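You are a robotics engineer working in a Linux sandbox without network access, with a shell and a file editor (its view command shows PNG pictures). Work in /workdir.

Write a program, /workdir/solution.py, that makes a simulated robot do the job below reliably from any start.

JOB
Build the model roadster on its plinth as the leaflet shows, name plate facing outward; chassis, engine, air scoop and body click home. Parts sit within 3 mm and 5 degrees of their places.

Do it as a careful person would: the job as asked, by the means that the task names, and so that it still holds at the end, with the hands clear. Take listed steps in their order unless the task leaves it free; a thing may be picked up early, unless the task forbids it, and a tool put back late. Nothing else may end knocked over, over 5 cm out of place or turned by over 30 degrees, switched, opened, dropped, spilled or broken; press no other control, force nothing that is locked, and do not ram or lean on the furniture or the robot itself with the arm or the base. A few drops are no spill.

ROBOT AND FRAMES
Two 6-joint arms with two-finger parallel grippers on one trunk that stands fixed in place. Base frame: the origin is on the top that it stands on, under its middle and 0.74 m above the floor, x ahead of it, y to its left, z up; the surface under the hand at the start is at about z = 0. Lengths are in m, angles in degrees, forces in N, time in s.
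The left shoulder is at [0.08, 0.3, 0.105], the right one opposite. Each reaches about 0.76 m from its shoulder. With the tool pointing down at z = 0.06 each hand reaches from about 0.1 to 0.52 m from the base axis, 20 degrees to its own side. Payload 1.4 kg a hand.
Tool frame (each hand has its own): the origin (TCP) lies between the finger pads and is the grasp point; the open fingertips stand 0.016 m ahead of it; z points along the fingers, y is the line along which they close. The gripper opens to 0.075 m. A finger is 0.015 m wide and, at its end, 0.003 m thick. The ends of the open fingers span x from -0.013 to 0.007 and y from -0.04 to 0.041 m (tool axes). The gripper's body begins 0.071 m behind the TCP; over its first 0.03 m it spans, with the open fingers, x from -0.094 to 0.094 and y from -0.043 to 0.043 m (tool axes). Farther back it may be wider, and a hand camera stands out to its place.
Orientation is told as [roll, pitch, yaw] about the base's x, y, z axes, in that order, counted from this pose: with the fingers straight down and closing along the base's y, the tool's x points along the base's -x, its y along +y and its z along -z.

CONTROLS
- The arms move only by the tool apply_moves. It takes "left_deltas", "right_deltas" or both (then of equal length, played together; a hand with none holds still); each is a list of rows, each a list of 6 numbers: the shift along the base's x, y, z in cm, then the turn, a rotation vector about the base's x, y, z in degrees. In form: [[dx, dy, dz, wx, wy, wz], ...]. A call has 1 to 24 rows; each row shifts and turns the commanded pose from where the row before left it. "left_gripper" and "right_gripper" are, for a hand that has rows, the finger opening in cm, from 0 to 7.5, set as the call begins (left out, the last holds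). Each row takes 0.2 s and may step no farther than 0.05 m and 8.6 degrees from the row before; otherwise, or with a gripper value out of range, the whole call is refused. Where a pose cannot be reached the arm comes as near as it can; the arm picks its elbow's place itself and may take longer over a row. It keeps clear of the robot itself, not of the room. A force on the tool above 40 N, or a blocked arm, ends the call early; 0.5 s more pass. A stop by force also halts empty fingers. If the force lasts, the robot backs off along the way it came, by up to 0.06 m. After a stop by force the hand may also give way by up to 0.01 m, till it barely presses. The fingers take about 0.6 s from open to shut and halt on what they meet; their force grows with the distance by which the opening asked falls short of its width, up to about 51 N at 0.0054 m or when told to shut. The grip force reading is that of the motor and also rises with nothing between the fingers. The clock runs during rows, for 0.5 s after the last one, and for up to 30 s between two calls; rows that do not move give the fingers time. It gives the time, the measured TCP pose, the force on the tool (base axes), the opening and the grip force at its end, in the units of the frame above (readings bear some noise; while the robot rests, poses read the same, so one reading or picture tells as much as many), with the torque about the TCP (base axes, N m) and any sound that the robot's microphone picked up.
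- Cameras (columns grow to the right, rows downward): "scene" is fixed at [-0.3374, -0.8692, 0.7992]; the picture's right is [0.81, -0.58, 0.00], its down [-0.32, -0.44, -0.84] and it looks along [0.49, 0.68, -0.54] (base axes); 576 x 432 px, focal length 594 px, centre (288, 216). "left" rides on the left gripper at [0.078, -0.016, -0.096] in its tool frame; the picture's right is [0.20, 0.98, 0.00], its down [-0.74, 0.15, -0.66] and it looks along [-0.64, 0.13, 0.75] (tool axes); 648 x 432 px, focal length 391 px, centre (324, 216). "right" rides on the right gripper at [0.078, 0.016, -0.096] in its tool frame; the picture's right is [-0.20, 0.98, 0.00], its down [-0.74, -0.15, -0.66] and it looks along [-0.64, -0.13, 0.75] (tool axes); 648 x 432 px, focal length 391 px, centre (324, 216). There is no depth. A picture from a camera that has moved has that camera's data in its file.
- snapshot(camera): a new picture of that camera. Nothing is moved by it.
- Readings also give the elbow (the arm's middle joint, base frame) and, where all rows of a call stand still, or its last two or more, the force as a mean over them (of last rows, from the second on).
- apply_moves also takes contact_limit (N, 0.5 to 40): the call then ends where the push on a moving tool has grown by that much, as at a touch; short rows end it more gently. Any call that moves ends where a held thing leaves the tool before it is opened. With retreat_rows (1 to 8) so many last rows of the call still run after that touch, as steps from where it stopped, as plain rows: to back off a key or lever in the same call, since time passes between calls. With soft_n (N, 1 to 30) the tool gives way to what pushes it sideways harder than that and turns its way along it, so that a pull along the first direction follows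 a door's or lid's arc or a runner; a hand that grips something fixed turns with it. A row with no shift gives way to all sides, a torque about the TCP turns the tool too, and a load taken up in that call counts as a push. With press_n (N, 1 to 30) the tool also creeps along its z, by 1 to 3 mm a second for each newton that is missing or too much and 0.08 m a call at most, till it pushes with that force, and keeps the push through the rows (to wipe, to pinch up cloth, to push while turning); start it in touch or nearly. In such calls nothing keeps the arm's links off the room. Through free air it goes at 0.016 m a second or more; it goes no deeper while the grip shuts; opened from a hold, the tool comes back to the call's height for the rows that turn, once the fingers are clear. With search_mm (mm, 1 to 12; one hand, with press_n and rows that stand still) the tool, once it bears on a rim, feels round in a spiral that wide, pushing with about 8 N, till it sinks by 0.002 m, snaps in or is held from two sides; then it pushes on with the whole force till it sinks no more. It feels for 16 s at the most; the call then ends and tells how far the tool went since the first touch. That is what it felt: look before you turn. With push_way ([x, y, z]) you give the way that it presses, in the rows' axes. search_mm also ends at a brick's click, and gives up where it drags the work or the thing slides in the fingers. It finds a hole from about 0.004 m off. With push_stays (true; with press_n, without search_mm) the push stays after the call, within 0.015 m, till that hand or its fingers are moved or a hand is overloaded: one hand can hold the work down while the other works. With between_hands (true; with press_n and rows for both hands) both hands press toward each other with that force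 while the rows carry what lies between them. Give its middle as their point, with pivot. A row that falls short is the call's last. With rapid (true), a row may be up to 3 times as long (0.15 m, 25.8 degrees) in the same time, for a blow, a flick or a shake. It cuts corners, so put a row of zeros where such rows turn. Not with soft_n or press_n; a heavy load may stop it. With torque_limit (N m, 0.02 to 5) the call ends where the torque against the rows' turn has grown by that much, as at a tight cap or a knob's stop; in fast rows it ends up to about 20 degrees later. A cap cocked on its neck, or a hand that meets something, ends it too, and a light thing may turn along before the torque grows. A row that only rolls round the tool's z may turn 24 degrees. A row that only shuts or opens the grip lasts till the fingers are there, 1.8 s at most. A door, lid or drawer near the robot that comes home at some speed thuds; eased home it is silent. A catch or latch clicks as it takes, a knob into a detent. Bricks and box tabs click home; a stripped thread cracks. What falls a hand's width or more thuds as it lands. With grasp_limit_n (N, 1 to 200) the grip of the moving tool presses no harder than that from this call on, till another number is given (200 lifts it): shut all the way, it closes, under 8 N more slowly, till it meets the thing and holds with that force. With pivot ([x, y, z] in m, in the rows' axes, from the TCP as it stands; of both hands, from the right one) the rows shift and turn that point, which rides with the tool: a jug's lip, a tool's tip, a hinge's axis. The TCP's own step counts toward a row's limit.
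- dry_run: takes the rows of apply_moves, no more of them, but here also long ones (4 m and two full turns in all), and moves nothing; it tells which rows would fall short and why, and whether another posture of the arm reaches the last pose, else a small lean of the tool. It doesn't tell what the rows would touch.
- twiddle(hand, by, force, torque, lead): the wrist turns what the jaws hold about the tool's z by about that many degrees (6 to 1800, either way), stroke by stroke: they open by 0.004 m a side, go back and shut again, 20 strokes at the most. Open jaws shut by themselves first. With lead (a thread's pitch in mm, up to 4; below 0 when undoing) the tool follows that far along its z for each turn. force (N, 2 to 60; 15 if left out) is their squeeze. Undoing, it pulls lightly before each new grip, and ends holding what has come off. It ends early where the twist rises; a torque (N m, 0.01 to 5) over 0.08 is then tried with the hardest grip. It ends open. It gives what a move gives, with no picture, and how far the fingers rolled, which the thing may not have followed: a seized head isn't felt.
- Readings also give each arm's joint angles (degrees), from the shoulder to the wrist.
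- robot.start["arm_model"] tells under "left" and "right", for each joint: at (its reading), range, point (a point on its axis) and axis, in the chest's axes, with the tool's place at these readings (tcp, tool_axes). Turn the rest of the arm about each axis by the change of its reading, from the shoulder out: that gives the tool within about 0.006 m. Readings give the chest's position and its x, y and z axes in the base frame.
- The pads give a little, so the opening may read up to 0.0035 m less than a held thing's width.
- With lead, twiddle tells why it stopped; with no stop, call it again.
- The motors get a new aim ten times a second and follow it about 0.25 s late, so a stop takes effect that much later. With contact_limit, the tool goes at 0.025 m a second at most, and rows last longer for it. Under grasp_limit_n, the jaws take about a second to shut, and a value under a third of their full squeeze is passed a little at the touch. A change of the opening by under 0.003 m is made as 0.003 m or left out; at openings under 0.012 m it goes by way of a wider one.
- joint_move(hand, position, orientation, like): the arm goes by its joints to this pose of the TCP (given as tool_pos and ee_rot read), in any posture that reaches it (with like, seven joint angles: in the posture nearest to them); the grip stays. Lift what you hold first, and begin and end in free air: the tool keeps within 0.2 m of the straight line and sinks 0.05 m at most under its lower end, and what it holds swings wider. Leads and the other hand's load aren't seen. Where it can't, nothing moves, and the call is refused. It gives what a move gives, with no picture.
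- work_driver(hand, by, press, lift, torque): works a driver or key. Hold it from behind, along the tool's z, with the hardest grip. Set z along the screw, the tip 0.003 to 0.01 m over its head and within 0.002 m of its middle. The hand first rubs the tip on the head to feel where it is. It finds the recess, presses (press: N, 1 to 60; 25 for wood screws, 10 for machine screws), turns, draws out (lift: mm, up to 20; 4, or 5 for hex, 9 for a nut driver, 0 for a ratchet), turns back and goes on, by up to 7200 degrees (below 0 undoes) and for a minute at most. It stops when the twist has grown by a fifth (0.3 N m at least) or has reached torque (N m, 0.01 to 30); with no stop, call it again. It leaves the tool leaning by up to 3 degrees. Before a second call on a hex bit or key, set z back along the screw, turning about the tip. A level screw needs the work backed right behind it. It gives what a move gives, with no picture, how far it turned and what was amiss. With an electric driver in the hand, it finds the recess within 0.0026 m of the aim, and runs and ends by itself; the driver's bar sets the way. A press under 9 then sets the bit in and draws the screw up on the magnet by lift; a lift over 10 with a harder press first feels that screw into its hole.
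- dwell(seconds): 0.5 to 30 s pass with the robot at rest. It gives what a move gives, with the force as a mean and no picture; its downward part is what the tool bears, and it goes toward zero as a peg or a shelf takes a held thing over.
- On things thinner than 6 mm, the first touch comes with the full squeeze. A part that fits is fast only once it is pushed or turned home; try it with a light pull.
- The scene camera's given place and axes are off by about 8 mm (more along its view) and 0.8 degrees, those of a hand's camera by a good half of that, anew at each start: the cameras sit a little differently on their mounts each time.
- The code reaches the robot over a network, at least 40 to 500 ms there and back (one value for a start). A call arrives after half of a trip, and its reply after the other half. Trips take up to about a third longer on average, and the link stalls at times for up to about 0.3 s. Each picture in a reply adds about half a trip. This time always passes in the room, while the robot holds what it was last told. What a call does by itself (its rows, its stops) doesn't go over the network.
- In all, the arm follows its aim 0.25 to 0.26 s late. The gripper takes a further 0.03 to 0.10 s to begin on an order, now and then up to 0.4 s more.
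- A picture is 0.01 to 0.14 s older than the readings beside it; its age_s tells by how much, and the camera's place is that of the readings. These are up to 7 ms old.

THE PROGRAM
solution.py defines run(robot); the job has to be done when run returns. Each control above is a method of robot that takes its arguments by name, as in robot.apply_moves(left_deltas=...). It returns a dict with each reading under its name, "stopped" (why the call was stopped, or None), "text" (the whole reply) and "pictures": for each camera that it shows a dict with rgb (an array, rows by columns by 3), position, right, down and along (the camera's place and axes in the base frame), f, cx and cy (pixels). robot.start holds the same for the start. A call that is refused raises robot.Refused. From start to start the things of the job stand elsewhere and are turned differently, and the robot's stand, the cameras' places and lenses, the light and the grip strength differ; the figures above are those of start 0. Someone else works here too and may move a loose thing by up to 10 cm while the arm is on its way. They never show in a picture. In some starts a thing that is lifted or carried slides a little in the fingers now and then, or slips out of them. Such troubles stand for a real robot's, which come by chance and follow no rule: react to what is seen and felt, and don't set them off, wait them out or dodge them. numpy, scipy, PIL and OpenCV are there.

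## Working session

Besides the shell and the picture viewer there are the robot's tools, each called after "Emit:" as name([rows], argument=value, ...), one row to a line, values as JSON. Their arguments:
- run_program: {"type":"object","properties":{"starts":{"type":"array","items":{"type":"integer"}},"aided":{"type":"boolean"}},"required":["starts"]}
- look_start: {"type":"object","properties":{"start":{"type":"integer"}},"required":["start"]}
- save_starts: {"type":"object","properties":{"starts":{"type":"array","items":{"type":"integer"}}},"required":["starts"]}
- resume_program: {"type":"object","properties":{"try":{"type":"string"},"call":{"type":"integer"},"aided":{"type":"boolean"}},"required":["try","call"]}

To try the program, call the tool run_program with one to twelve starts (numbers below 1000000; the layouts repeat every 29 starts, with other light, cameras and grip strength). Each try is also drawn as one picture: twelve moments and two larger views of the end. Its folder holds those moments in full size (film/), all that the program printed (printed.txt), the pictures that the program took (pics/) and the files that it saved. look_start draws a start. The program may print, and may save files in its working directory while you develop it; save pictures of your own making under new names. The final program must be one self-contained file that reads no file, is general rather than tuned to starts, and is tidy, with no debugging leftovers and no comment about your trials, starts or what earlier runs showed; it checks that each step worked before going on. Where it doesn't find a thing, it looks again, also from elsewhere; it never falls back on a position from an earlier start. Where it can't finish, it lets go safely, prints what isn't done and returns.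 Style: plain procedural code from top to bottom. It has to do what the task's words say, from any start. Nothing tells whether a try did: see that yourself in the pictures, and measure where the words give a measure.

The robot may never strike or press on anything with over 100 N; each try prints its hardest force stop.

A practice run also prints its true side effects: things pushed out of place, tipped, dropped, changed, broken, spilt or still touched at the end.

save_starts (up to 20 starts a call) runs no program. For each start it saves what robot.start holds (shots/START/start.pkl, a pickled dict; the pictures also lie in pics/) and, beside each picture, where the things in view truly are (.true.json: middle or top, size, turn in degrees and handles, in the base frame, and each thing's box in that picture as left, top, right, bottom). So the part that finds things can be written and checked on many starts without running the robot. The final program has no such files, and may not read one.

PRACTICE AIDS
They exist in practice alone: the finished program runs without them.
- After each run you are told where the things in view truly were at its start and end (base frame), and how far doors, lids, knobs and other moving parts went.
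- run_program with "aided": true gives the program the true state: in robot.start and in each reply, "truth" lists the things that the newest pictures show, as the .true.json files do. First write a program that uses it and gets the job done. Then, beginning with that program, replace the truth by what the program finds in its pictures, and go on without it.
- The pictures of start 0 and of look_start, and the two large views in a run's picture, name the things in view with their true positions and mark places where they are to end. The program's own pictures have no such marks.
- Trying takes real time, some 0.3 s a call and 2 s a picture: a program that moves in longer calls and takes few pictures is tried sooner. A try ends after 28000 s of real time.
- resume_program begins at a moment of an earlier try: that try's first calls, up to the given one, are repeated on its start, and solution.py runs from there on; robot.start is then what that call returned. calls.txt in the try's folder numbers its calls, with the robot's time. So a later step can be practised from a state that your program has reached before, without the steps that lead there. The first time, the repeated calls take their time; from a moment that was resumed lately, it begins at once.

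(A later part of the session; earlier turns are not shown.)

View /tmp/m.png

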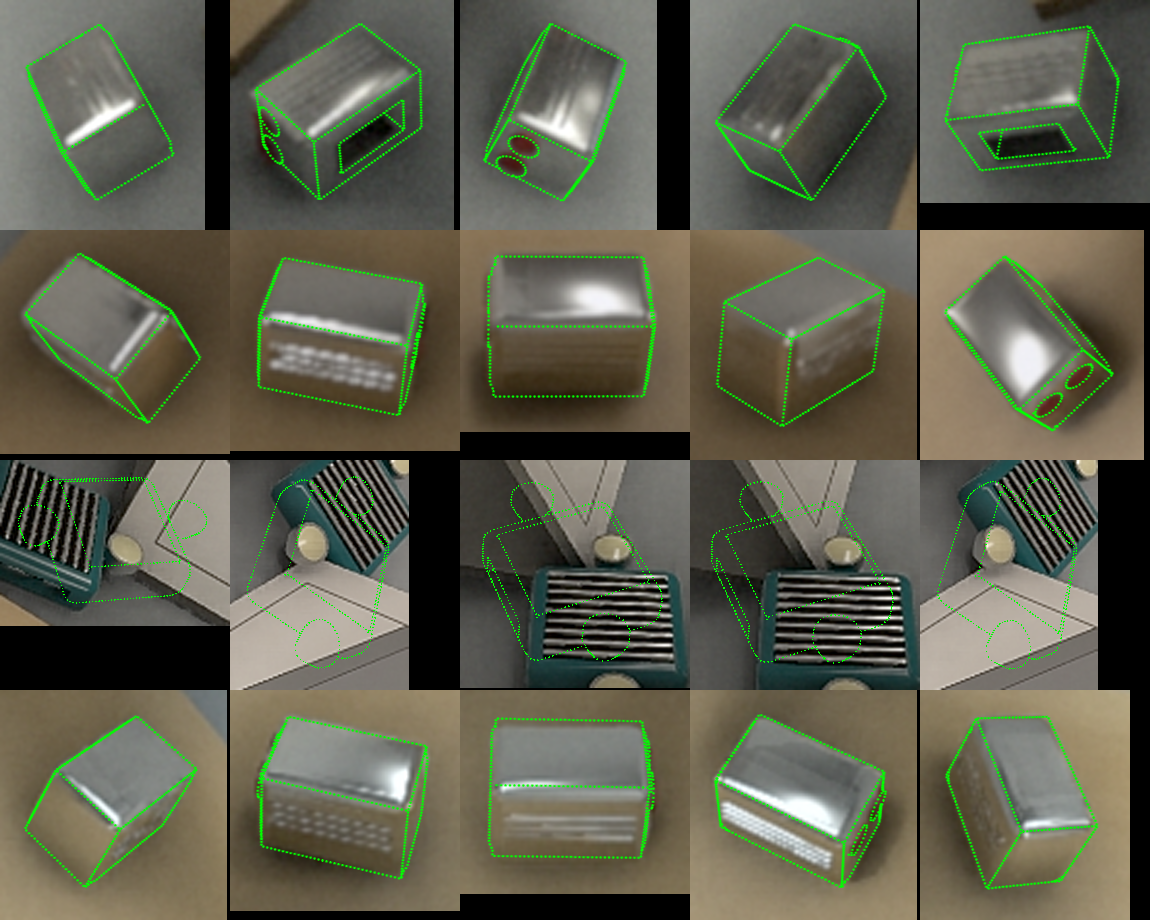

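```bash
cd /workdir; wc -l src/*.py dev/tail.py; cat src/10_geom.py src/20_parts.py
```

```text
   229 src/10_geom.py
   178 src/20_parts.py
   133 src/30_fit.py
   157 src/40_arm.py
   120 src/45_move.py
    95 src/50_see.py
   110 src/55_colour.py
   303 src/60_find.py
   228 src/70_plan.py
   155 src/80_look.py
   276 src/90_work.py
    64 dev/tail.py
  2048 total
import cv2
import numpy as np
from scipy.linalg import block_diag
from scipy.sparse.csgraph import dijkstra
from scipy.spatial import ConvexHull
from scipy.spatial.distance import cdist
from scipy.spatial.transform import Rotation

MM = 0.001
DEG = np.pi / 180
UP = np.array([0.0, 0.0, 1.0])

# Paints against the table's grey, in logarithms: a run of (red/green, green/blue), its spread, a range of lightness.
PAINTS = {"table": ([(0, 0)], 0.015, (-0.9, 0.4)),
          "wood": ([(0.2, 0.28), (0.26, 0.44)], 0.025, (-0.6, 0.35)),
          "slate": ([(-0.01, -0.07), (-0.012, -0.095)], 0.015, (-1.4, -0.05)),
          "paper": ([(0.048, 0.032)], 0.015, (0, 0.6)),
          "red": ([(0.35, 0.02), (0.75, 0.13), (0.95, 0.27)], 0.05, (-1.8, -0.35)),
          "orange": ([(0.4, 0.15), (0.68, 0.45), (0.85, 0.95)], 0.06, (-1.2, 0.1)),
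          "brown": ([(0.33, 0.2), (0.47, 0.42), (0.56, 0.7)], 0.045, (-1.7, -0.35)),
          "gold": ([(0.3, 0.7), (0.42, 1.1), (0.45, 1.5)], 0.06, (-0.8, 0.5)),
          "teal": ([(-0.15, 0), (-0.6, -0.03), (-1.5, -0.08)], 0.06, (-1.4, 0)),
          "black": ([(0.02, 0), (0.15, 0.12)], 0.05, (-2.7, -1.15)),
          "cream": ([(0.06, 0.09), (0.08, 0.14), (0.16, 0.24)], 0.025, (-0.7, 0.8)),
          "chrome": ([(0.02, 0.015), (0.12, 0.13)], 0.03, (-0.9, 0.9)),
          "grille": ([(0.02, 0), (0.2, 0.3)], 0.07, (-2.2, -0.2)),
          "dark": ([(0, 0), (0.6, 0.3)], 0.3, (-2.8, -1.4)),
          "any": ([(0, 0)], 9, (-3, 1))}


# ---------------------------------------------------------------- poses

def unit(v):
    v = np.asarray(v, float)
    return v / np.maximum(np.linalg.norm(v, axis=-1, keepdims=True), 1e-12)


def turn(vector):
    """Rotation matrix of a rotation vector."""
    return cv2.Rodrigues(np.asarray(vector, float))[0]


def turn_of(R):
    """Rotation vector of a rotation matrix."""
    return cv2.Rodrigues(np.ascontiguousarray(R))[0].ravel()


def spin(axis, angles):
    """Rotation matrices about a coordinate axis."""
    i, j = (axis + 1) % 3, (axis + 2) % 3
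    R = np.zeros(np.shape(angles) + (3, 3))
    R[..., axis, axis] = 1
    R[..., i, i] = R[..., j, j] = np.cos(angles)
    R[..., j, i] = np.sin(angles)
    R[..., i, j] = -R[..., j, i]
    return R


def pose(R=np.eye(3), p=(0, 0, 0)):
    T = np.zeros(np.broadcast_shapes(np.shape(R)[:-2], np.shape(p)[:-1]) + (4, 4))
    T[..., :3, :3], T[..., :3, 3], T[..., 3, 3] = R, p, 1
    return T


def inv(T):
    return np.linalg.inv(T)


def carry(T, points):
    return np.asarray(points) @ T[:3, :3].T + T[:3, 3]


def carry_each(poses, points):
    """Points carried by each of many poses."""
    moved = np.asarray(points) @ poses[..., :3, :3].swapaxes(-1, -2)
    return moved + (poses[..., :3, 3] if np.ndim(points) == 1 else poses[..., None, :3, 3])


def shifted(T, by):
    return pose(T[..., :3, :3], T[..., :3, 3] + by)


def nudged(T, step):
    """T shifted by step[:3] and turned about its own origin by step[3:], both in the outer frame's axes."""
    return pose(turn(step[3:]) @ T[:3, :3], T[:3, 3] + step[:3])


def between(A, B):
    """The step that nudges A into B."""
    return np.r_[B[:3, 3] - A[:3, 3], turn_of(B[:3, :3] @ A[:3, :3].T)]


def apart(A, B):
    """Distance and angle between two poses."""
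    step = between(A, B)
    return np.linalg.norm(step[:3]), np.linalg.norm(step[3:])


def heading(T):
    return np.arctan2(T[1, 0], T[0, 0])


# ---------------------------------------------------------------- shapes (sizes in mm)

def block(x, y, z, chamfer=0.0):
    """Corners of a box, its top edges chamfered."""
    c = chamfer
    corners = [(a, b, h) for a in x for b in y for h in (z[0], z[1] - c)]
    if c:
        corners += [(a, b, z[1]) for a in (x[0] + c, x[1] - c) for b in (y[0] + c, y[1] - c)]
    return np.array(corners, float)


def rounded(corners, radius):
    """A convex shape grown by a radius all round."""
    ways = unit([(a, b, c) for a in (-1, 0, 1) for b in (-1, 0, 1) for c in (-1, 0, 1) if a or b or c])
    return (np.asarray(corners, float)[:, None] + radius * ways).reshape(-1, 3)


def cushion(x, y, z, radius):
    """A box with all its edges rounded."""
    return rounded(block(*[(a + radius, b - radius) for a, b in (x, y, z)]), radius)


def lathe(profile, axis, at=(0, 0, 0), sides=16):
    """A turned shape; the profile lists (place along the axis, radius)."""
    a = (np.arange(sides) + 0.5) * 2 * np.pi / sides
    grow = 2 / (1 + np.cos(np.pi / sides))
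    rings = [np.c_[np.full(sides, h), grow * r * np.cos(a), grow * r * np.sin(a)] for h, r in profile]
    return np.roll(np.vstack(rings), axis, axis=1) + at


def both(half):
    return (-half, half)


def around(middle, half):
    return (middle - half, middle + half)


def facets(points):
    """Planes of a convex hull, and its edges as (corner, corner, plane, plane)."""
    hull = ConvexHull(points)
    scaled = hull.equations * [1, 1, 1, 50]
    same = (np.abs(scaled[:, None] - scaled).max(2) < 1e-4).argmax(1)
    kept, index = np.unique(same, return_inverse=True)
    edges = [(*np.delete(hull.simplices[i], k), index[i], index[j])
             for i, others in enumerate(hull.neighbors) for k, j in enumerate(others) if index[i] < index[j]]
    return hull.equations[kept], np.array(edges), hull


def depth_in(model, points):
    """How far each point lies outside each piece (negative inside)."""
    return np.maximum.reduceat(points @ model["planes"][:, :3].T + model["planes"][:, 3], model["first"], axis=1)


def build(pieces, spacing=1.0):
    """Model of convex pieces, each (corners, paint, kind); kind is sharp, smooth, hole or mark.

    It holds the pieces' planes, points along their edges and painted spots on their faces.
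    """
    rng = np.random.default_rng(0)
    planes, first, lines, spots = [], [], [], []
    for k, (corners, paint, kind) in enumerate(pieces):
        corners = corners * MM
        eq, edges, hull = facets(corners)
        first.append(sum(map(len, planes)))
        planes.append(eq)
        for a, b, f, g in edges:
            way = corners[b] - corners[a]
            share = np.linalg.norm(way) / (spacing * MM)
            count = max(1, round(share))
            crease = kind != "smooth" and eq[f, :3] @ eq[g, :3] < 0.8
            for t in (np.arange(count) + 0.5) / count:
                lines.append([*(corners[a] + t * way), *unit(way), *eq[f, :3], *eq[g, :3], crease, share / count, k])
        corner = corners[hull.simplices]
        area = np.linalg.norm(np.cross(corner[:, 1] - corner[:, 0], corner[:, 2] - corner[:, 0]), axis=1) / 2
        count = int(area.sum() / (1.6 * spacing * MM) ** 2) + 1
        face = np.searchsorted(np.cumsum(area) / area.sum(), (np.arange(count) + 0.5) / count)
        where = np.einsum("ij,ijk->ik", rng.dirichlet([1, 1, 1], count), corner[face])
        spots.append(np.c_[where, hull.equations[face, :3] * (-1 if kind == "hole" else 1), np.full(count, k)])
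    lines, spots = np.array(lines), np.vstack(spots)
    hole = np.array([kind == "hole" for _, _, kind in pieces])
    model = {"planes": np.vstack(planes).astype(np.float32), "first": np.array(first), "hole": hole,
             "paints": np.array([list(PAINTS).index(paint) for _, paint, _ in pieces]),
             "solids": [corners * MM for corners, _, kind in pieces if kind != "hole"]}

    def exposed(points, piece, slack):
        depth = depth_in(model, points)
        depth[np.arange(len(points)), piece] = 1
        solid, void = depth[:, ~hole].min(1), depth[:, hole].min(1, initial=1)
        return np.where(hole[piece], solid < 0.3 * MM, solid > slack) & (void > slack)

    piece = lines[:, 14].astype(int)
    seamless = np.array([kind == "smooth" for _, _, kind in pieces])[piece]
    lines = lines[exposed(lines[:, :3], piece, np.where(seamless, 0.05 * MM, -0.05 * MM))]
    spots = rng.permutation(spots[exposed(spots[:, :3], spots[:, 6].astype(int), 0.02 * MM)])
    corners = np.vstack(model["solids"])
    middle = (corners.min(0) + corners.max(0)) / 2
    model.update(edge=lines[:, :3], way=lines[:, 3:6], left=lines[:, 6:9], right=lines[:, 9:12],
                 crease=lines[:, 12] > 0, length=lines[:, 13] * spacing * MM, piece=lines[:, 14].astype(int),
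                 spot=spots[:, :3], normal=spots[:, 3:6], paint=model["paints"][spots[:, 6].astype(int)],
                 corners=corners[ConvexHull(corners).vertices], middle=middle, half=np.ptp(corners, axis=0) / 2,
                 radius=np.linalg.norm(corners - middle, axis=1).max())
    return model


def hidden_by(model, T, points, eye):
    """Which points the model at pose T hides from the eye."""
    back = inv(T)
    points, eye = carry(back, points), carry(back, eye)
    way = unit(eye - points)
    near = np.linalg.norm(np.cross(model["middle"] - points, way), axis=1) < model["radius"]
    hidden = np.zeros(len(points), bool)
    if not near.any():
        return hidden
    planes, first, hole = model["planes"], model["first"], model["hole"]
    grown = np.repeat(np.where(hole, 0.15 * MM, -0.12 * MM), np.diff(np.r_[first, len(planes)]))
    height = points[near].astype(np.float32) @ planes[:, :3].T + (planes[:, 3] - grown).astype(np.float32)
    slope = way[near].astype(np.float32) @ planes[:, :3].T
    slope[np.abs(slope) < 1e-7] = 1e-7
    t = -height / slope
    enter = np.maximum(np.maximum.reduceat(np.where(slope < 0, t, -1), first, axis=1), 0)
    leave = np.minimum.reduceat(np.where(slope > 0, t, 9), first, axis=1)
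    blocked = (leave > enter)[:, ~hole]
    for k in np.flatnonzero(hole):
        blocked &= ~((enter[:, [k]] <= enter[:, ~hole]) & (leave[:, [k]] >= leave[:, ~hole]))
    hidden[near] = blocked.any(1)
    return hidden


# ---------------------------------------------------------------- the kit (x forward, z up, origin under the socket)

LEAN = 27 * DEG


def plinth_shape():
    pieces = [(block(both(114.3), (-74.3, 59.3), (0, 14)), "slate", "sharp"),
              (block(both(30), both(18.7), (14, 38), 2), "slate", "sharp"),
              (block(both(31.9), around(-66, 5.85), (14, 22)), "slate", "sharp"),
              (block(both(27.3), around(-66, 2.2), (14, 22)), "any", "hole")]
    return pieces + [(block(around(x, 1.65), around(y, 8.2), (14, 16.3)), "slate", "sharp")
                     for x in (-70.9, -45.3, 54.3, 77.9) for y in both(38.5)]


def axle_shape(radius, width):
    pieces = [(lathe([(-32, 3), (32, 3)], 1, sides=12), "chrome", "smooth")]
    for s in (-1, 1):
        tyre = [(32, radius - 1.5), (33.5, radius), (30.5 + width, radius), (32 + width, radius - 1.5)]
        hub = [(31.9, 0.625 * radius), (32.1 + width, 0.625 * radius)]
        pieces += [(lathe([(s * y, r) for y, r in tyre], 1, sides=24), "black", "smooth"),
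                   (lathe([(s * y, r) for y, r in hub], 1, sides=20), "any", "sharp")]
    return pieces


def chassis_shape():
    boxes = [block(both(87.8), both(24.9), (9.6, 13.9)), block((-49.7, -6.3), both(23.75), (13.9, 19), 1.5),
             block(around(46, 9), both(5), (13.9, 21), 1.2), block(around(77.1, 2.05), both(8.9), (13.9, 21.8), 1.2)]
    for s in (-1, 1):
        boxes += [block(x, around(22 * s, 2.9), (0, 9.6)) for x in ((-87.8, -66.6), (-57.4, 57.4), (66.6, 87.8))]
        boxes += [block(around(-30, 5), around(11.5 * s, 3.5), (19, 25), 1.2)]
    return [(box, "red", "sharp") for box in boxes]


def engine_shape():
    pieces = [(block(both(15.85), both(12), (0, 16.8)), "orange", "sharp"),
              (block(both(6), both(3), (16.8, 22), 0.9), "orange", "sharp"),
              (lathe([(15.85, 5.1), (19.1, 5.1)], 0, (0, 0, 8.65), 12), "chrome", "sharp")]
    for s in (-1, 1):
        cover = block(both(13.7), both(2.7), both(1.75)) @ spin(0, -34 * s * DEG).T + (0, 13.6 * s, 14.25)
        pieces += [(cover, "chrome", "sharp"), (lathe([(-15.5, 1.4), (8.5, 1.4)], 0, (0, 16.7 * s, 3.3), 8), "any", "smooth")]
    return pieces


def radiator_shape():
    lamps = [lathe([(-0.7, 2.2), (4, 4.6), (5.6, 4.6)], 0, (0, y, 13.9), 12) for y in both(19.4)]
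    return [(cushion(both(5.35), both(15), (0, 30), 2.7), "teal", "smooth"),
            (block((4.85, 6), both(11.25), (2.7, 27.3)), "grille", "sharp"),
            (block(both(2.4), both(9.2), (0, 8)), "any", "hole")] + [(lamp, "any", "smooth") for lamp in lamps]


def scoop_shape():
    dots = [lathe([(10.4, 2.45), (11.25, 2.45)], 0, (0, y, 10.5), 12) for y in both(3.1)]
    return [(cushion(both(10.9), both(6.9), (0, 15), 1.8), "chrome", "smooth"),
            (block(both(10.39), both(6.39), (0.51, 14.49)), "chrome", "sharp"),
            (block(both(6.3), both(3.3), (0, 5.5)), "any", "hole")] + [(dot, "red", "sharp") for dot in dots]


def seat_shape():
    return [(cushion((-10.3, 10.2), both(10), (0, 9.9), 2.4), "brown", "smooth"),
            (cushion((-16.7, -9.7), both(9.8), (0, 32), 2.4), "brown", "smooth")]


def body_shape():
    sections = ((-61.2, 23.2, 13.3), (-58.2, 26, 19.4), (-51.4, 28.8, 26), (24.3, 28.8, 26), (36.5, 27.2, 26), (50.3, 21, 26))
    shoulder = [(5 * np.cos(a) - 5, 5 * np.sin(a) - 5) for a in np.radians([0, 30, 60, 90])]
    shell = [(x, s * (y + dy), h) for x, y, z in sections for s in (-1, 1)
             for dy, h in [(0, 0)] + [(dy, z + dz) for dy, dz in shoulder]]
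    return [(np.array(shell, float), "teal", "smooth"), (block(both(22.1), both(24.1), (0, 26)), "any", "hole"),
            (block(around(29.6, 2.2), both(15.3), (17, 26)), "any", "hole"),
            (lathe([(26, 2.9), (33.2, 2.9), (34.2, 1.9)], 2, (-39.3, 0, 0), 12), "any", "sharp")]


def spare_shape():
    return [(lathe([(0, 13.5), (1.2, 15), (6.8, 15), (8, 13.5)], 2, sides=24), "black", "smooth"),
            (lathe([(-0.1, 9.4), (8.1, 9.4)], 2, sides=20), "cream", "sharp"),
            (lathe([(-0.15, 3.1), (8.15, 3.1)], 2, sides=12), "any", "hole")]


def windscreen_shape():
    return [(block(both(1.9), both(24), (10, 28)), "chrome", "sharp"), (block(both(1.9), both(22.4), (11.6, 26.4)), "any", "hole"),
            (block(both(1.9), both(15), (0, 10)), "chrome", "sharp")]


def plate_shape():
    return [(block(both(27), both(2), (0.6, 26)), "gold", "sharp")]


def chassis_board_shape():
    rails = [block(around(x, half), around(5 + s * gap, 1.5), (6, 8.5))
             for x, half, gap in ((-64, 41, 12), (60, 47, 13)) for s in (-1, 1)]
    return [(box, "wood", "sharp") for box in [block(both(120), both(110), (0, 6))] + rails]


def coach_board_shape():
    rails = [block(around(x, half), around(78.3 + s * 4.6, 1.9), (6, 13)) for x, half in ((-55.3, 17), (50, 20)) for s in (-1, 1)]
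    stand = lathe([(6, 4), (10.3, 4)], 2, (65, 5, 0), 8)
    return [(box, "wood", "sharp") for box in [block(both(110), both(110), (0, 6))] + rails] + [(stand, "wood", "smooth")]


def leaflet_shape():
    sheet = block((0, 1), both(210), (0, 297)) @ spin(1, LEAN).T
    return [(np.vstack([sheet, block((192, 193), both(210), (0, 1))]), "paper", "sharp")]


# Sections of a finger from its tip back: z, x of the near and the far edge, and the thickness at each.
FINGER = ((16, 5.3, -3.8, 2.8, 2.9), (14, 6.3, -6, 3.4, 2.1), (6, 7, -14.6, 4.5, 2.7), (-6, 6.8, -25, 6.7, 4.7),
          (-14, 7.2, -32, 8.5, 6.8), (-24, 7.1, -42, 13, 10.2), (-34, 7.1, -53.7, 17.1, 13.7),
          (-44, 7.3, -72.7, 21.2, 16.6), (-52, 6.5, -93, 25.1, 18.9), (-70, 6.5, -93, 25.1, 18.9))


def finger_shape(s):
    rings = [np.array([(near, 0.035 * (16 - z), z), (far, 0.035 * (16 - z), z), (near, a, z), (far, b, z)]) * (1, s, 1)
             for z, near, far, a, b in FINGER]
    return [(np.vstack(pair), "black", "smooth") for pair in zip(rings, rings[1:])]


def resting_ways(model):
    """Turns that lay the model on each of the faces it can rest on, the upright one first."""
    planes = facets(model["corners"])[0]
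    reach = model["corners"] - model["weight"]
    ways = [np.eye(3)]
    for normal in planes[:, :3]:
        R = Rotation.align_vectors([-UP], [normal])[0].as_matrix()
        tipped = spin(2, np.arange(12) * 30 * DEG) @ (np.sin(11 * DEG), 0, -np.cos(11 * DEG)) @ R
        steady = (reach @ tipped.T).max(0).min() > (reach @ normal).max()
        if steady and all((model["alike"][:, :3, :3] @ normal @ -way[2]).max() < 0.95 for way in ways):
            ways.append(R)
    return np.array(ways)


def kit_item(shape, spacing=1.0, half_turns=(), round_axis=None):
    """Model of a thing. It looks the same after half a turn about the given axes, and after any about its round axis."""
    model = build(shape, spacing)
    turns = np.array([np.eye(3)] + [spin(axis, np.pi) for axis in half_turns])
    if round_axis is not None:
        turns = (turns[:, None] @ spin(round_axis, np.arange(24) * 15 * DEG)).reshape(-1, 3, 3)
    model["alike"] = pose(turns, model["middle"] - turns @ model["middle"])
    model["round"], model["weight"] = round_axis, model["spot"].mean(0)
    model["feet"] = np.vstack([model["corners"][:: 1 + len(model["corners"]) // 100], model["spot"][:120]])
    model["rests"] = resting_ways(model)
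    return model


KIT = {"plinth": kit_item(plinth_shape(), 2), "leaflet": kit_item(leaflet_shape(), 5),
       "chassis board": kit_item(chassis_board_shape(), 3), "coach board": kit_item(coach_board_shape(), 3),
       "chassis": kit_item(chassis_shape(), 1.3), "body": kit_item(body_shape(), 1.2),
       "rear axle": kit_item(axle_shape(19, 14), 1, [2], 1), "front axle": kit_item(axle_shape(16, 8), 1, [2], 1),
       "engine": kit_item(engine_shape(), 0.8), "radiator": kit_item(radiator_shape(), 0.8),
       "name plate": kit_item(plate_shape()), "spare wheel": kit_item(spare_shape(), 0.8, [0], 2),
       "seat": kit_item(seat_shape(), 0.8), "windscreen": kit_item(windscreen_shape(), 1, [2]),
       "air scoop": kit_item(scoop_shape(), 0.6)}
FLOORS = ("chassis board", "coach board", "plinth")
RACKS = {"windscreen": pose(spin(2, -90 * DEG), np.array([-55.5, 78.3, 6]) * MM),
         "name plate": pose(p=np.array([49.7, 78.3, 6]) * MM), "spare wheel": pose(p=np.array([65, 5, 10.5]) * MM)}

# Where the fingers take each part: the point between them, the axis along which they close, the width there,
# how far their tips reach beyond that point, and a cost.
GRIPS = {"rear axle": [((0, 0, 0), 0, 6, 6, 0)], "front axle": [((0, 0, 0), 0, 6, 6, 0)],
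         "chassis": [((0, 0, 8), 1, 49.8, 5, 0), ((0, 0, 10), 1, 49.8, 3.5, 1), ((22, 0, 8), 1, 49.8, 5, 1.5), ((-22, 0, 9), 1, 49.8, 5, 1.5)],
         "engine": [((0, 0, 12), 1, 35.6, 5.5, 0), ((1.6, 0, 10), 0, 35, 4, 0.5)],
         "radiator": [((0.3, 0, 21), 0, 11.4, 6, 0), ((0, 0, 24.5), 1, 30, 3.5, 0.7), ((0, 0, 15), 2, 30, 3, 2)],
         "air scoop": [((0, 0, 9), 1, 13.8, 3.7, 0), ((0.2, 0, 9), 0, 22.2, 3.7, 0.5), ((0, 0, 7.5), 2, 15, 4, 1)],
         "seat": [((-13.2, 0, 22), 0, 7, 6, 0), ((-13.2, 0, 24), 1, 19.6, 5, 1), ((-13.2, 0, 27), 1, 19.6, 2, 1.5),
                  ((0, 0, 6), 1, 20, 3.5, 0.7), ((3, 0, 5), 2, 9.9, 4, 1)],
         "body": [((-4, 0, 14), 1, 57.6, 6, 0), ((8, 0, 15), 1, 57.6, 5, 0.7)],
         "spare wheel": [((0, 0, 5.5), 1, 30, 3, 0), ((0, 0, 6), 1, 30, 1.5, 1.5)],
         "windscreen": [((0, 0, 21), 0, 3.8, 6, 0), ((0, 0, 21), 1, 48, 4, 1.5), ((0, 0, 26), 1, 48, 0, 3)],
         "name plate": [((0, 0, 18), 1, 4, 6, 0), ((0, 0, 18), 0, 54, 4, 1.5), ((0, 0, 23), 0, 54, 0, 3)]}

# The leaflet's steps: the part, what it goes on, its place on the plinth, the depth of its socket, and whether it clicks.
STEPS = (("rear axle", "plinth", (-58, 0, 33), 3, False), ("front axle", "plinth", (66, 0, 30), 3, False),
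         ("chassis", "plinth", (4, 0, 28.4), 10, True), ("engine", "chassis", (50, 0, 42.3), 7, True),
         ("radiator", "chassis", (81.1, 0, 42.3), 7.5, False), ("air scoop", "engine", (50, 0, 59.1), 5, True),
         ("seat", "chassis", (-26, 11.5, 47.4), 6, False), ("seat", "chassis", (-26, -11.5, 47.4), 6, False),
         ("body", "chassis", (-24, 0, 42.3), 5, True), ("spare wheel", "body", (-63.3, 0, 68.3), 7, False),
         ("windscreen", "body", (5.6, 0, 59.3), 8.5, False), ("name plate", "plinth", (0, -66, 13.4), 8.5, False))
```

```bash
cd /workdir; cat src/30_fit.py src/40_arm.py
```

```text
# ---------------------------------------------------------------- fitting shapes to pictures

def lens(picture, points):
    """Columns, rows and depths of points."""
    points = np.asarray(points)
    R, eye = picture["pose"][:3, :3], picture["pose"][:3, 3]
    x, y, z = R.T.astype(points.dtype) @ points.reshape(-1, 3).T - (eye @ R).astype(points.dtype)[:, None]
    scale = float(picture["f"]) / np.maximum(z, 0.001)
    u, v = x * scale + float(picture["centre"][0]), y * scale + float(picture["centre"][1])
    return [a.reshape(points.shape[:-1]) for a in (u, v, z)]


def project(picture, points):
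    """Pixels and depths of points."""
    u, v, depth = lens(picture, points)
    return np.stack([u, v], -1), depth


def sight(picture, pixels):
    """Directions of the rays through pixels."""
    flat = (np.asarray(pixels, float) - picture["centre"]) / picture["f"]
    return unit(np.concatenate([flat, np.ones_like(flat[..., :1])], -1) @ picture["pose"][:3, :3].T)


def pixel_of(picture, points):
    """Flat indices of the pixels of points, held within the picture."""
    u, v, _ = lens(picture, points)
    rows, columns = picture["free"].shape
    return (v + 0.5).clip(0, rows - 1).astype(np.int32) * columns + (u + 0.5).clip(0, columns - 1).astype(np.int32)


def in_view(picture, points):
    """Which points fall inside the picture and beside the gripper."""
    return picture["free"].take(pixel_of(picture, points))


def unhidden(picture, points, things):
    seen = in_view(picture, points)
    for model, T in things:
        index = np.flatnonzero(seen)
        seen[index] = ~hidden_by(model, T, points[index], picture["pose"][:3, 3])
    return seen


def outline(picture, model, T, things, most=900):
    """Indices of the model's edge points that show in the picture."""
    to_eye = unit(carry(inv(T), picture["pose"][:3, 3]) - model["edge"])
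    left, right = (to_eye * model["left"]).sum(1), (to_eye * model["right"]).sum(1)
    hollow = model["hole"][model["piece"]]
    shows = (left * right < 0) | model["crease"] & (hollow | (np.minimum(left, right) > 0.05))
    index = np.flatnonzero(shows & (np.abs((to_eye * model["way"]).sum(1)) < 0.97))
    index = index[in_view(picture, carry(T, model["edge"][index]))]
    index = index[np.linspace(0, len(index) - 1, min(most, len(index))).astype(int)]
    return index[unhidden(picture, carry(T, model["edge"][index]), things)]


def edge_profile(picture, points, ways, reach):
    """Edge strength across each edge point, with the offsets in pixels and the directions across."""
    pixels, _ = project(picture, points)
    along = unit(project(picture, points + ways * MM)[0] - pixels)
    across = np.c_[-along[:, 1], along[:, 0]]
    offsets = np.arange(-reach - 1, reach + 1.1, 0.5, dtype=np.float32)
    grid = [np.float32(pixels[:, [k]]) + offsets * np.float32(across[:, [k]]) for k in (0, 1)]
    tone = sum(cv2.remap(picture["tone"], grid[0] + np.float32(s * along[:, [0]]), grid[1] + np.float32(s * along[:, [1]]),
                         cv2.INTER_LINEAR, borderMode=cv2.BORDER_REPLICATE).astype(np.float32) for s in (-0.8, 0.8))
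    change = (tone[:, 2:] - tone[:, :-2]) / 512
    return np.sqrt(np.square(change) @ np.ones(3, np.float32)), offsets[1:-1], across, pixels


def match_edges(picture, points, ways, spread):
    """For each edge point the offset to the picture's edge nearby, and the weight of that match."""
    strength, offsets, across, pixels = edge_profile(picture, points, ways, int(2.5 * spread + 2))
    before, middle, after = strength[:, :-2], strength[:, 1:-1], strength[:, 2:]
    peak = (middle >= before) & (middle > after)
    place = offsets[1:-1] + 0.25 * (before - after) / np.minimum(before + after - 2 * middle, -1e-6)
    clear = np.maximum(middle - 1, 0)
    likely = peak * clear / (clear + 4) * np.exp(-0.5 * (np.where(peak, place, 0) / spread) ** 2)
    likely = likely ** 2
    total = likely.sum(1)
    offset = (likely * np.where(peak, place, 0)).sum(1) / np.maximum(total, 1e-9)
    return offset, np.sqrt(likely.max(1)), across, pixels


def pixel_gain(picture, points, across):
    """Pixels moved across an edge for each metre that its point moves."""
    R = picture["pose"][:3, :3]
    local = (points - picture["pose"][:3, 3]) @ R
    gain = np.c_[across, -(across * local[:, :2]).sum(1) / local[:, 2]] * picture["f"] / local[:, [2]]
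    return gain @ R.T


def belief(shift, angle):
    """Weights that hold a pose to within so many mm and degrees along and about the axes."""
    return np.diag(1 / np.r_[np.broadcast_to(shift, 3) * MM, np.broadcast_to(angle, 3) * DEG] ** 2)


def fit(group, T, pictures, others=(), weights=belief(20, 20), expected=None, spreads=(6, 3, 1.5, 1), most=900):
    """Lay a rigid group of (model, pose within the group) on the edges in the pictures.

    Returns the pose, the share of its edges that were found, and how firmly they hold it.
    """
    expected = T if expected is None else expected
    found, firmness = 0.0, np.zeros((6, 6))
    for spread in spreads:
        things = [(model, T @ L) for model, L in group] + list(others)
        views = []
        for picture in pictures:
            picked = [(model, L, outline(picture, model, T @ L, things, most)) for model, L in group]
            points = np.vstack([carry(L, model["edge"][i]) for model, L, i in picked])
            ways = np.vstack([model["way"][i] @ L[:3, :3].T for model, L, i in picked])
            if len(points) > 5:
                views.append((picture, points, ways))
        if not views:
            return T, 0.0, firmness
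        for _ in range(4):
            firmness, pull, matched = np.zeros((6, 6)), np.zeros(6), []
            for picture, local, ways in views:
                points = carry(T, local)
                offset, weight, across, _ = match_edges(picture, points, ways @ T[:3, :3].T, spread)
                gain = pixel_gain(picture, points, across)
                J = np.c_[gain, np.cross(points - T[:3, 3], gain)]
                matched.append(weight)
                weight = weight / (4 + spread ** 2)
                firmness += J.T @ (J * weight[:, None])
                pull += J.T @ (weight * offset)
            step = np.linalg.solve(firmness + weights, 1.3 * pull + weights @ between(T, expected))
            T = nudged(T, step)
            found = np.concatenate(matched).mean()
            if np.abs(step[:3]).max() < 0.02 * MM * spread and np.abs(step[3:]).max() < 0.05 * DEG * spread:
                break
    return T, found, firmness


# ---------------------------------------------------------------- the arms' geometry

SIDES = {"left": 1, "right": -1}
DOWNWARD = np.diag([-1.0, 1.0, -1.0])
LINKS = ((2, (0.02, 0, 0)), (1, (0, 0, 0.264)), (1, (0.245, 0, 0.06)), (1, (0, 0, -0.074)), (0, (0, 0, 0)),
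         (2, (-0.044, 0, -0.1663)))
MASSES = np.array([0, 1.4, 1.0, 0.45, 0.4, 0.8])
LOWEST = np.radians([-148, -88, -66, -178, -88, -118])
HIGHEST = np.radians([148, 118, 85, -2, 88, 118])
STIFFNESS = np.array([80, 80, 80, 10, 10, 10.0])


def shoulder(side):
    return np.array([0.06, 0.3 * side, 0.105])


def links(side, angles):
    """Poses of the six links and of the tool."""
    T = np.zeros(angles.shape[:-1] + (7, 4, 4))
    T[..., 3, 3] = 1
    R, p = np.eye(3), shoulder(side)
    for k, (axis, length) in enumerate(LINKS):
        R = R @ spin(axis, angles[..., k])
        T[..., k, :3, :3], T[..., k, :3, 3] = R, p
        p = p + R @ length
    T[..., 6, :3, :3], T[..., 6, :3, 3] = R @ DOWNWARD, p
    return T


def joint_axes(frames):
    return np.stack([frames[..., k, :3, axis] for k, (axis, _) in enumerate(LINKS)], -2)


def gravity_torques(frames):
    origins = frames[..., :3, 3]
    middles = (origins[..., :-1, :] + origins[..., 1:, :]) / 2
    mass = np.cumsum(MASSES[::-1])[::-1]
    moment = np.flip(np.cumsum(np.flip(middles * MASSES[:, None], -2), -2), -2) - origins[..., :-1, :] * mass[:, None]
    return (np.cross(moment, -9.81 * UP) * joint_axes(frames)).sum(-1)


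def solve(side, T):
    """Joint angles for tool poses; nan where the arm is too short."""
    R = T[..., :3, :3]
    wrist = T[..., :3, 3] - R @ DOWNWARD @ LINKS[5][1] - shoulder(side)
    swing = np.arctan2(wrist[..., 1], wrist[..., 0])
    M = spin(2, -swing) @ R @ DOWNWARD
    pitch = np.arctan2(M[..., 0, 2], M[..., 2, 2])
    out = np.hypot(wrist[..., 0], wrist[..., 1]) - 0.02 + 0.074 * np.sin(pitch)
    high = wrist[..., 2] + 0.074 * np.cos(pitch)
    upper, fore = 0.264, np.hypot(0.245, 0.06)
    cosine = (out ** 2 + high ** 2 - upper ** 2 - fore ** 2) / (2 * upper * fore)
    bend = np.arccos(np.where(np.abs(cosine) < 1, cosine, np.nan))
    lean = np.arctan2(out, high) - np.arctan2(fore * np.sin(bend), upper + fore * np.cos(bend))
    elbow = bend - np.arctan2(0.245, 0.06)
    return np.stack([swing, lean, elbow, pitch - lean - elbow, np.arcsin(np.clip(-M[..., 1, 2], -1, 1)),
                     np.arctan2(M[..., 1, 0], M[..., 1, 1])], -1)


def leeway(angles):
    """Degrees left to the nearest joint limit."""
    return np.nan_to_num(np.minimum(angles - LOWEST, HIGHEST - angles).min(-1) / DEG, nan=-99)


def offsets(arm, angles):
    """By how much the joints truly stand off their readings."""
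    return arm["errors"][6:12] + arm["errors"][12:18] * gravity_torques(links(arm["side"], angles))


def mountings(arm):
    """The corrections at the foot of the arm and at its tool."""
    foot = pose(p=shoulder(arm["side"]))
    return nudged(foot, arm["errors"][:6]) @ inv(foot), nudged(np.eye(4), arm["errors"][18:])


def true_links(arm, angles):
    foot, tip = mountings(arm)
    frames = foot @ links(arm["side"], angles + offsets(arm, angles))
    frames[..., 6, :, :] = frames[..., 6, :, :] @ tip
    return frames


def tool_at(arm, angles):
    """Where the tool truly is at these joint readings."""
    return true_links(arm, angles)[..., 6, :, :]


def angles_for(arm, T):
    """The joint readings that truly bring the tool to these poses."""
    foot, tip = mountings(arm)
    angles = solve(arm["side"], inv(foot) @ T @ inv(tip))
    return angles - offsets(arm, angles - arm["errors"][6:12])


def arm_balls(arm, angles):
    """Middles and radii of balls that fill the arm from the gripper's body back."""
    balls = [(6, (x, y, -0.08), 0.012) for x in (-0.084, -0.04, 0.0) for y in both(0.034)]
    balls += [(6, (0.081, -0.016 * arm["side"], -0.102), 0.02), (6, (0.04, -0.01 * arm["side"], -0.112), 0.018),
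              (6, (-0.044, 0, -0.105), 0.034), (6, (-0.044, 0, -0.14), 0.034), (4, (0, 0, 0), 0.04),
              (3, (0.05, 0, -0.074), 0.04), (3, (0.04, 0, -0.02), 0.035), (3, (0, 0, 0), 0.045)]
    balls += [(2, (x, 0, 0.06), 0.04) for x in (0.06, 0.12, 0.18)] + [(1, (0, 0, z), 0.045) for z in (0.264, 0.2, 0.13, 0.065, 0)]
    link, place, radius = map(np.array, zip(*balls))
    frames = true_links(arm, angles)[..., link, :, :]
    return np.einsum("...kij,kj->...ki", frames[..., :3, :3], place) + frames[..., :3, 3], radius


def finger_skin():
    """Points all over one finger, closest together at its tip."""
    z, near, far, a, b = np.array(FINGER[::-1], float).T
    points = []
    for level in (16, 13, 10, 6.5, 3, -1, -5, -10, -15, -21, -28, -36, -44, -52, -61, -70):
        x0, x1, t0, t1 = (np.interp(level, z, v) for v in (near, far, a, b))
        for t in np.linspace(0, 1, int((x0 - x1) / (4 + (16 - level) / 8)) + 2):
            points += [(x0 + t * (x1 - x0), y, level) for y in (0.035 * (16 - level), t0 + t * (t1 - t0))]
    return np.array(points) * MM


SKIN = finger_skin()


def finger_points(opening):
    """Points all over the two fingers, in the tool frame."""
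    points = SKIN + (0, opening / 2, 0)
    return np.vstack([points, points * (1, -1, 1)])


def off_line(points, a, b):
    """Distance of points from the stretch between a and b."""
    way, reach = np.subtract(b, a), points - a
    t = ((reach * way).sum(-1) / (way * way).sum(-1)).clip(0, 1)
    return np.linalg.norm(reach - t[..., None] * way, axis=-1)


def whole_arm(arm, angles, opening):
    """Balls that fill the arm and its fingers."""
    middles, radii = arm_balls(arm, angles)
    fingers = carry_each(tool_at(arm, angles), finger_points(opening)[::7])
    return np.concatenate([middles, fingers], -2), np.r_[radii, np.full(fingers.shape[-2], 0.004)]


def own_room(arm, angles, opening):
    """For each row of joint angles the gap between the hand and the robot's own upper arm, feet and mast."""
    middles, radii = whole_arm(arm, angles, opening)
    hand, hand_radii = np.delete(middles, slice(14, 22), 1), np.delete(radii, slice(14, 22))
    upper, foot = true_links(arm, angles)[:, None, 1:3, :3, 3], shoulder(arm["side"])
    spare = np.min([off_line(hand, foot * (1, 1, 0), foot) - 0.068, off_line(hand, upper[..., 0, :], upper[..., 1, :]) - 0.055,
                    off_line(np.abs(hand), (0.06, 0.2, 0), (0.06, 0.4, 0)) - 0.055, off_line(hand, (0, 0, 0), (0, 0, 0.03)) - 0.07], 0)
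    return np.minimum((spare - hand_radii).min(1), (off_line(middles, (0, 0, 0), (0, 0, 0.8)) - radii - 0.043).min(1))


def jacobian(arm, angles, point):
    """How each joint moves and turns what the tool holds at this point."""
    frames = true_links(arm, angles)
    axes = joint_axes(frames)
    return np.c_[np.cross(axes, point - frames[:6, :3, 3]), axes].T
```

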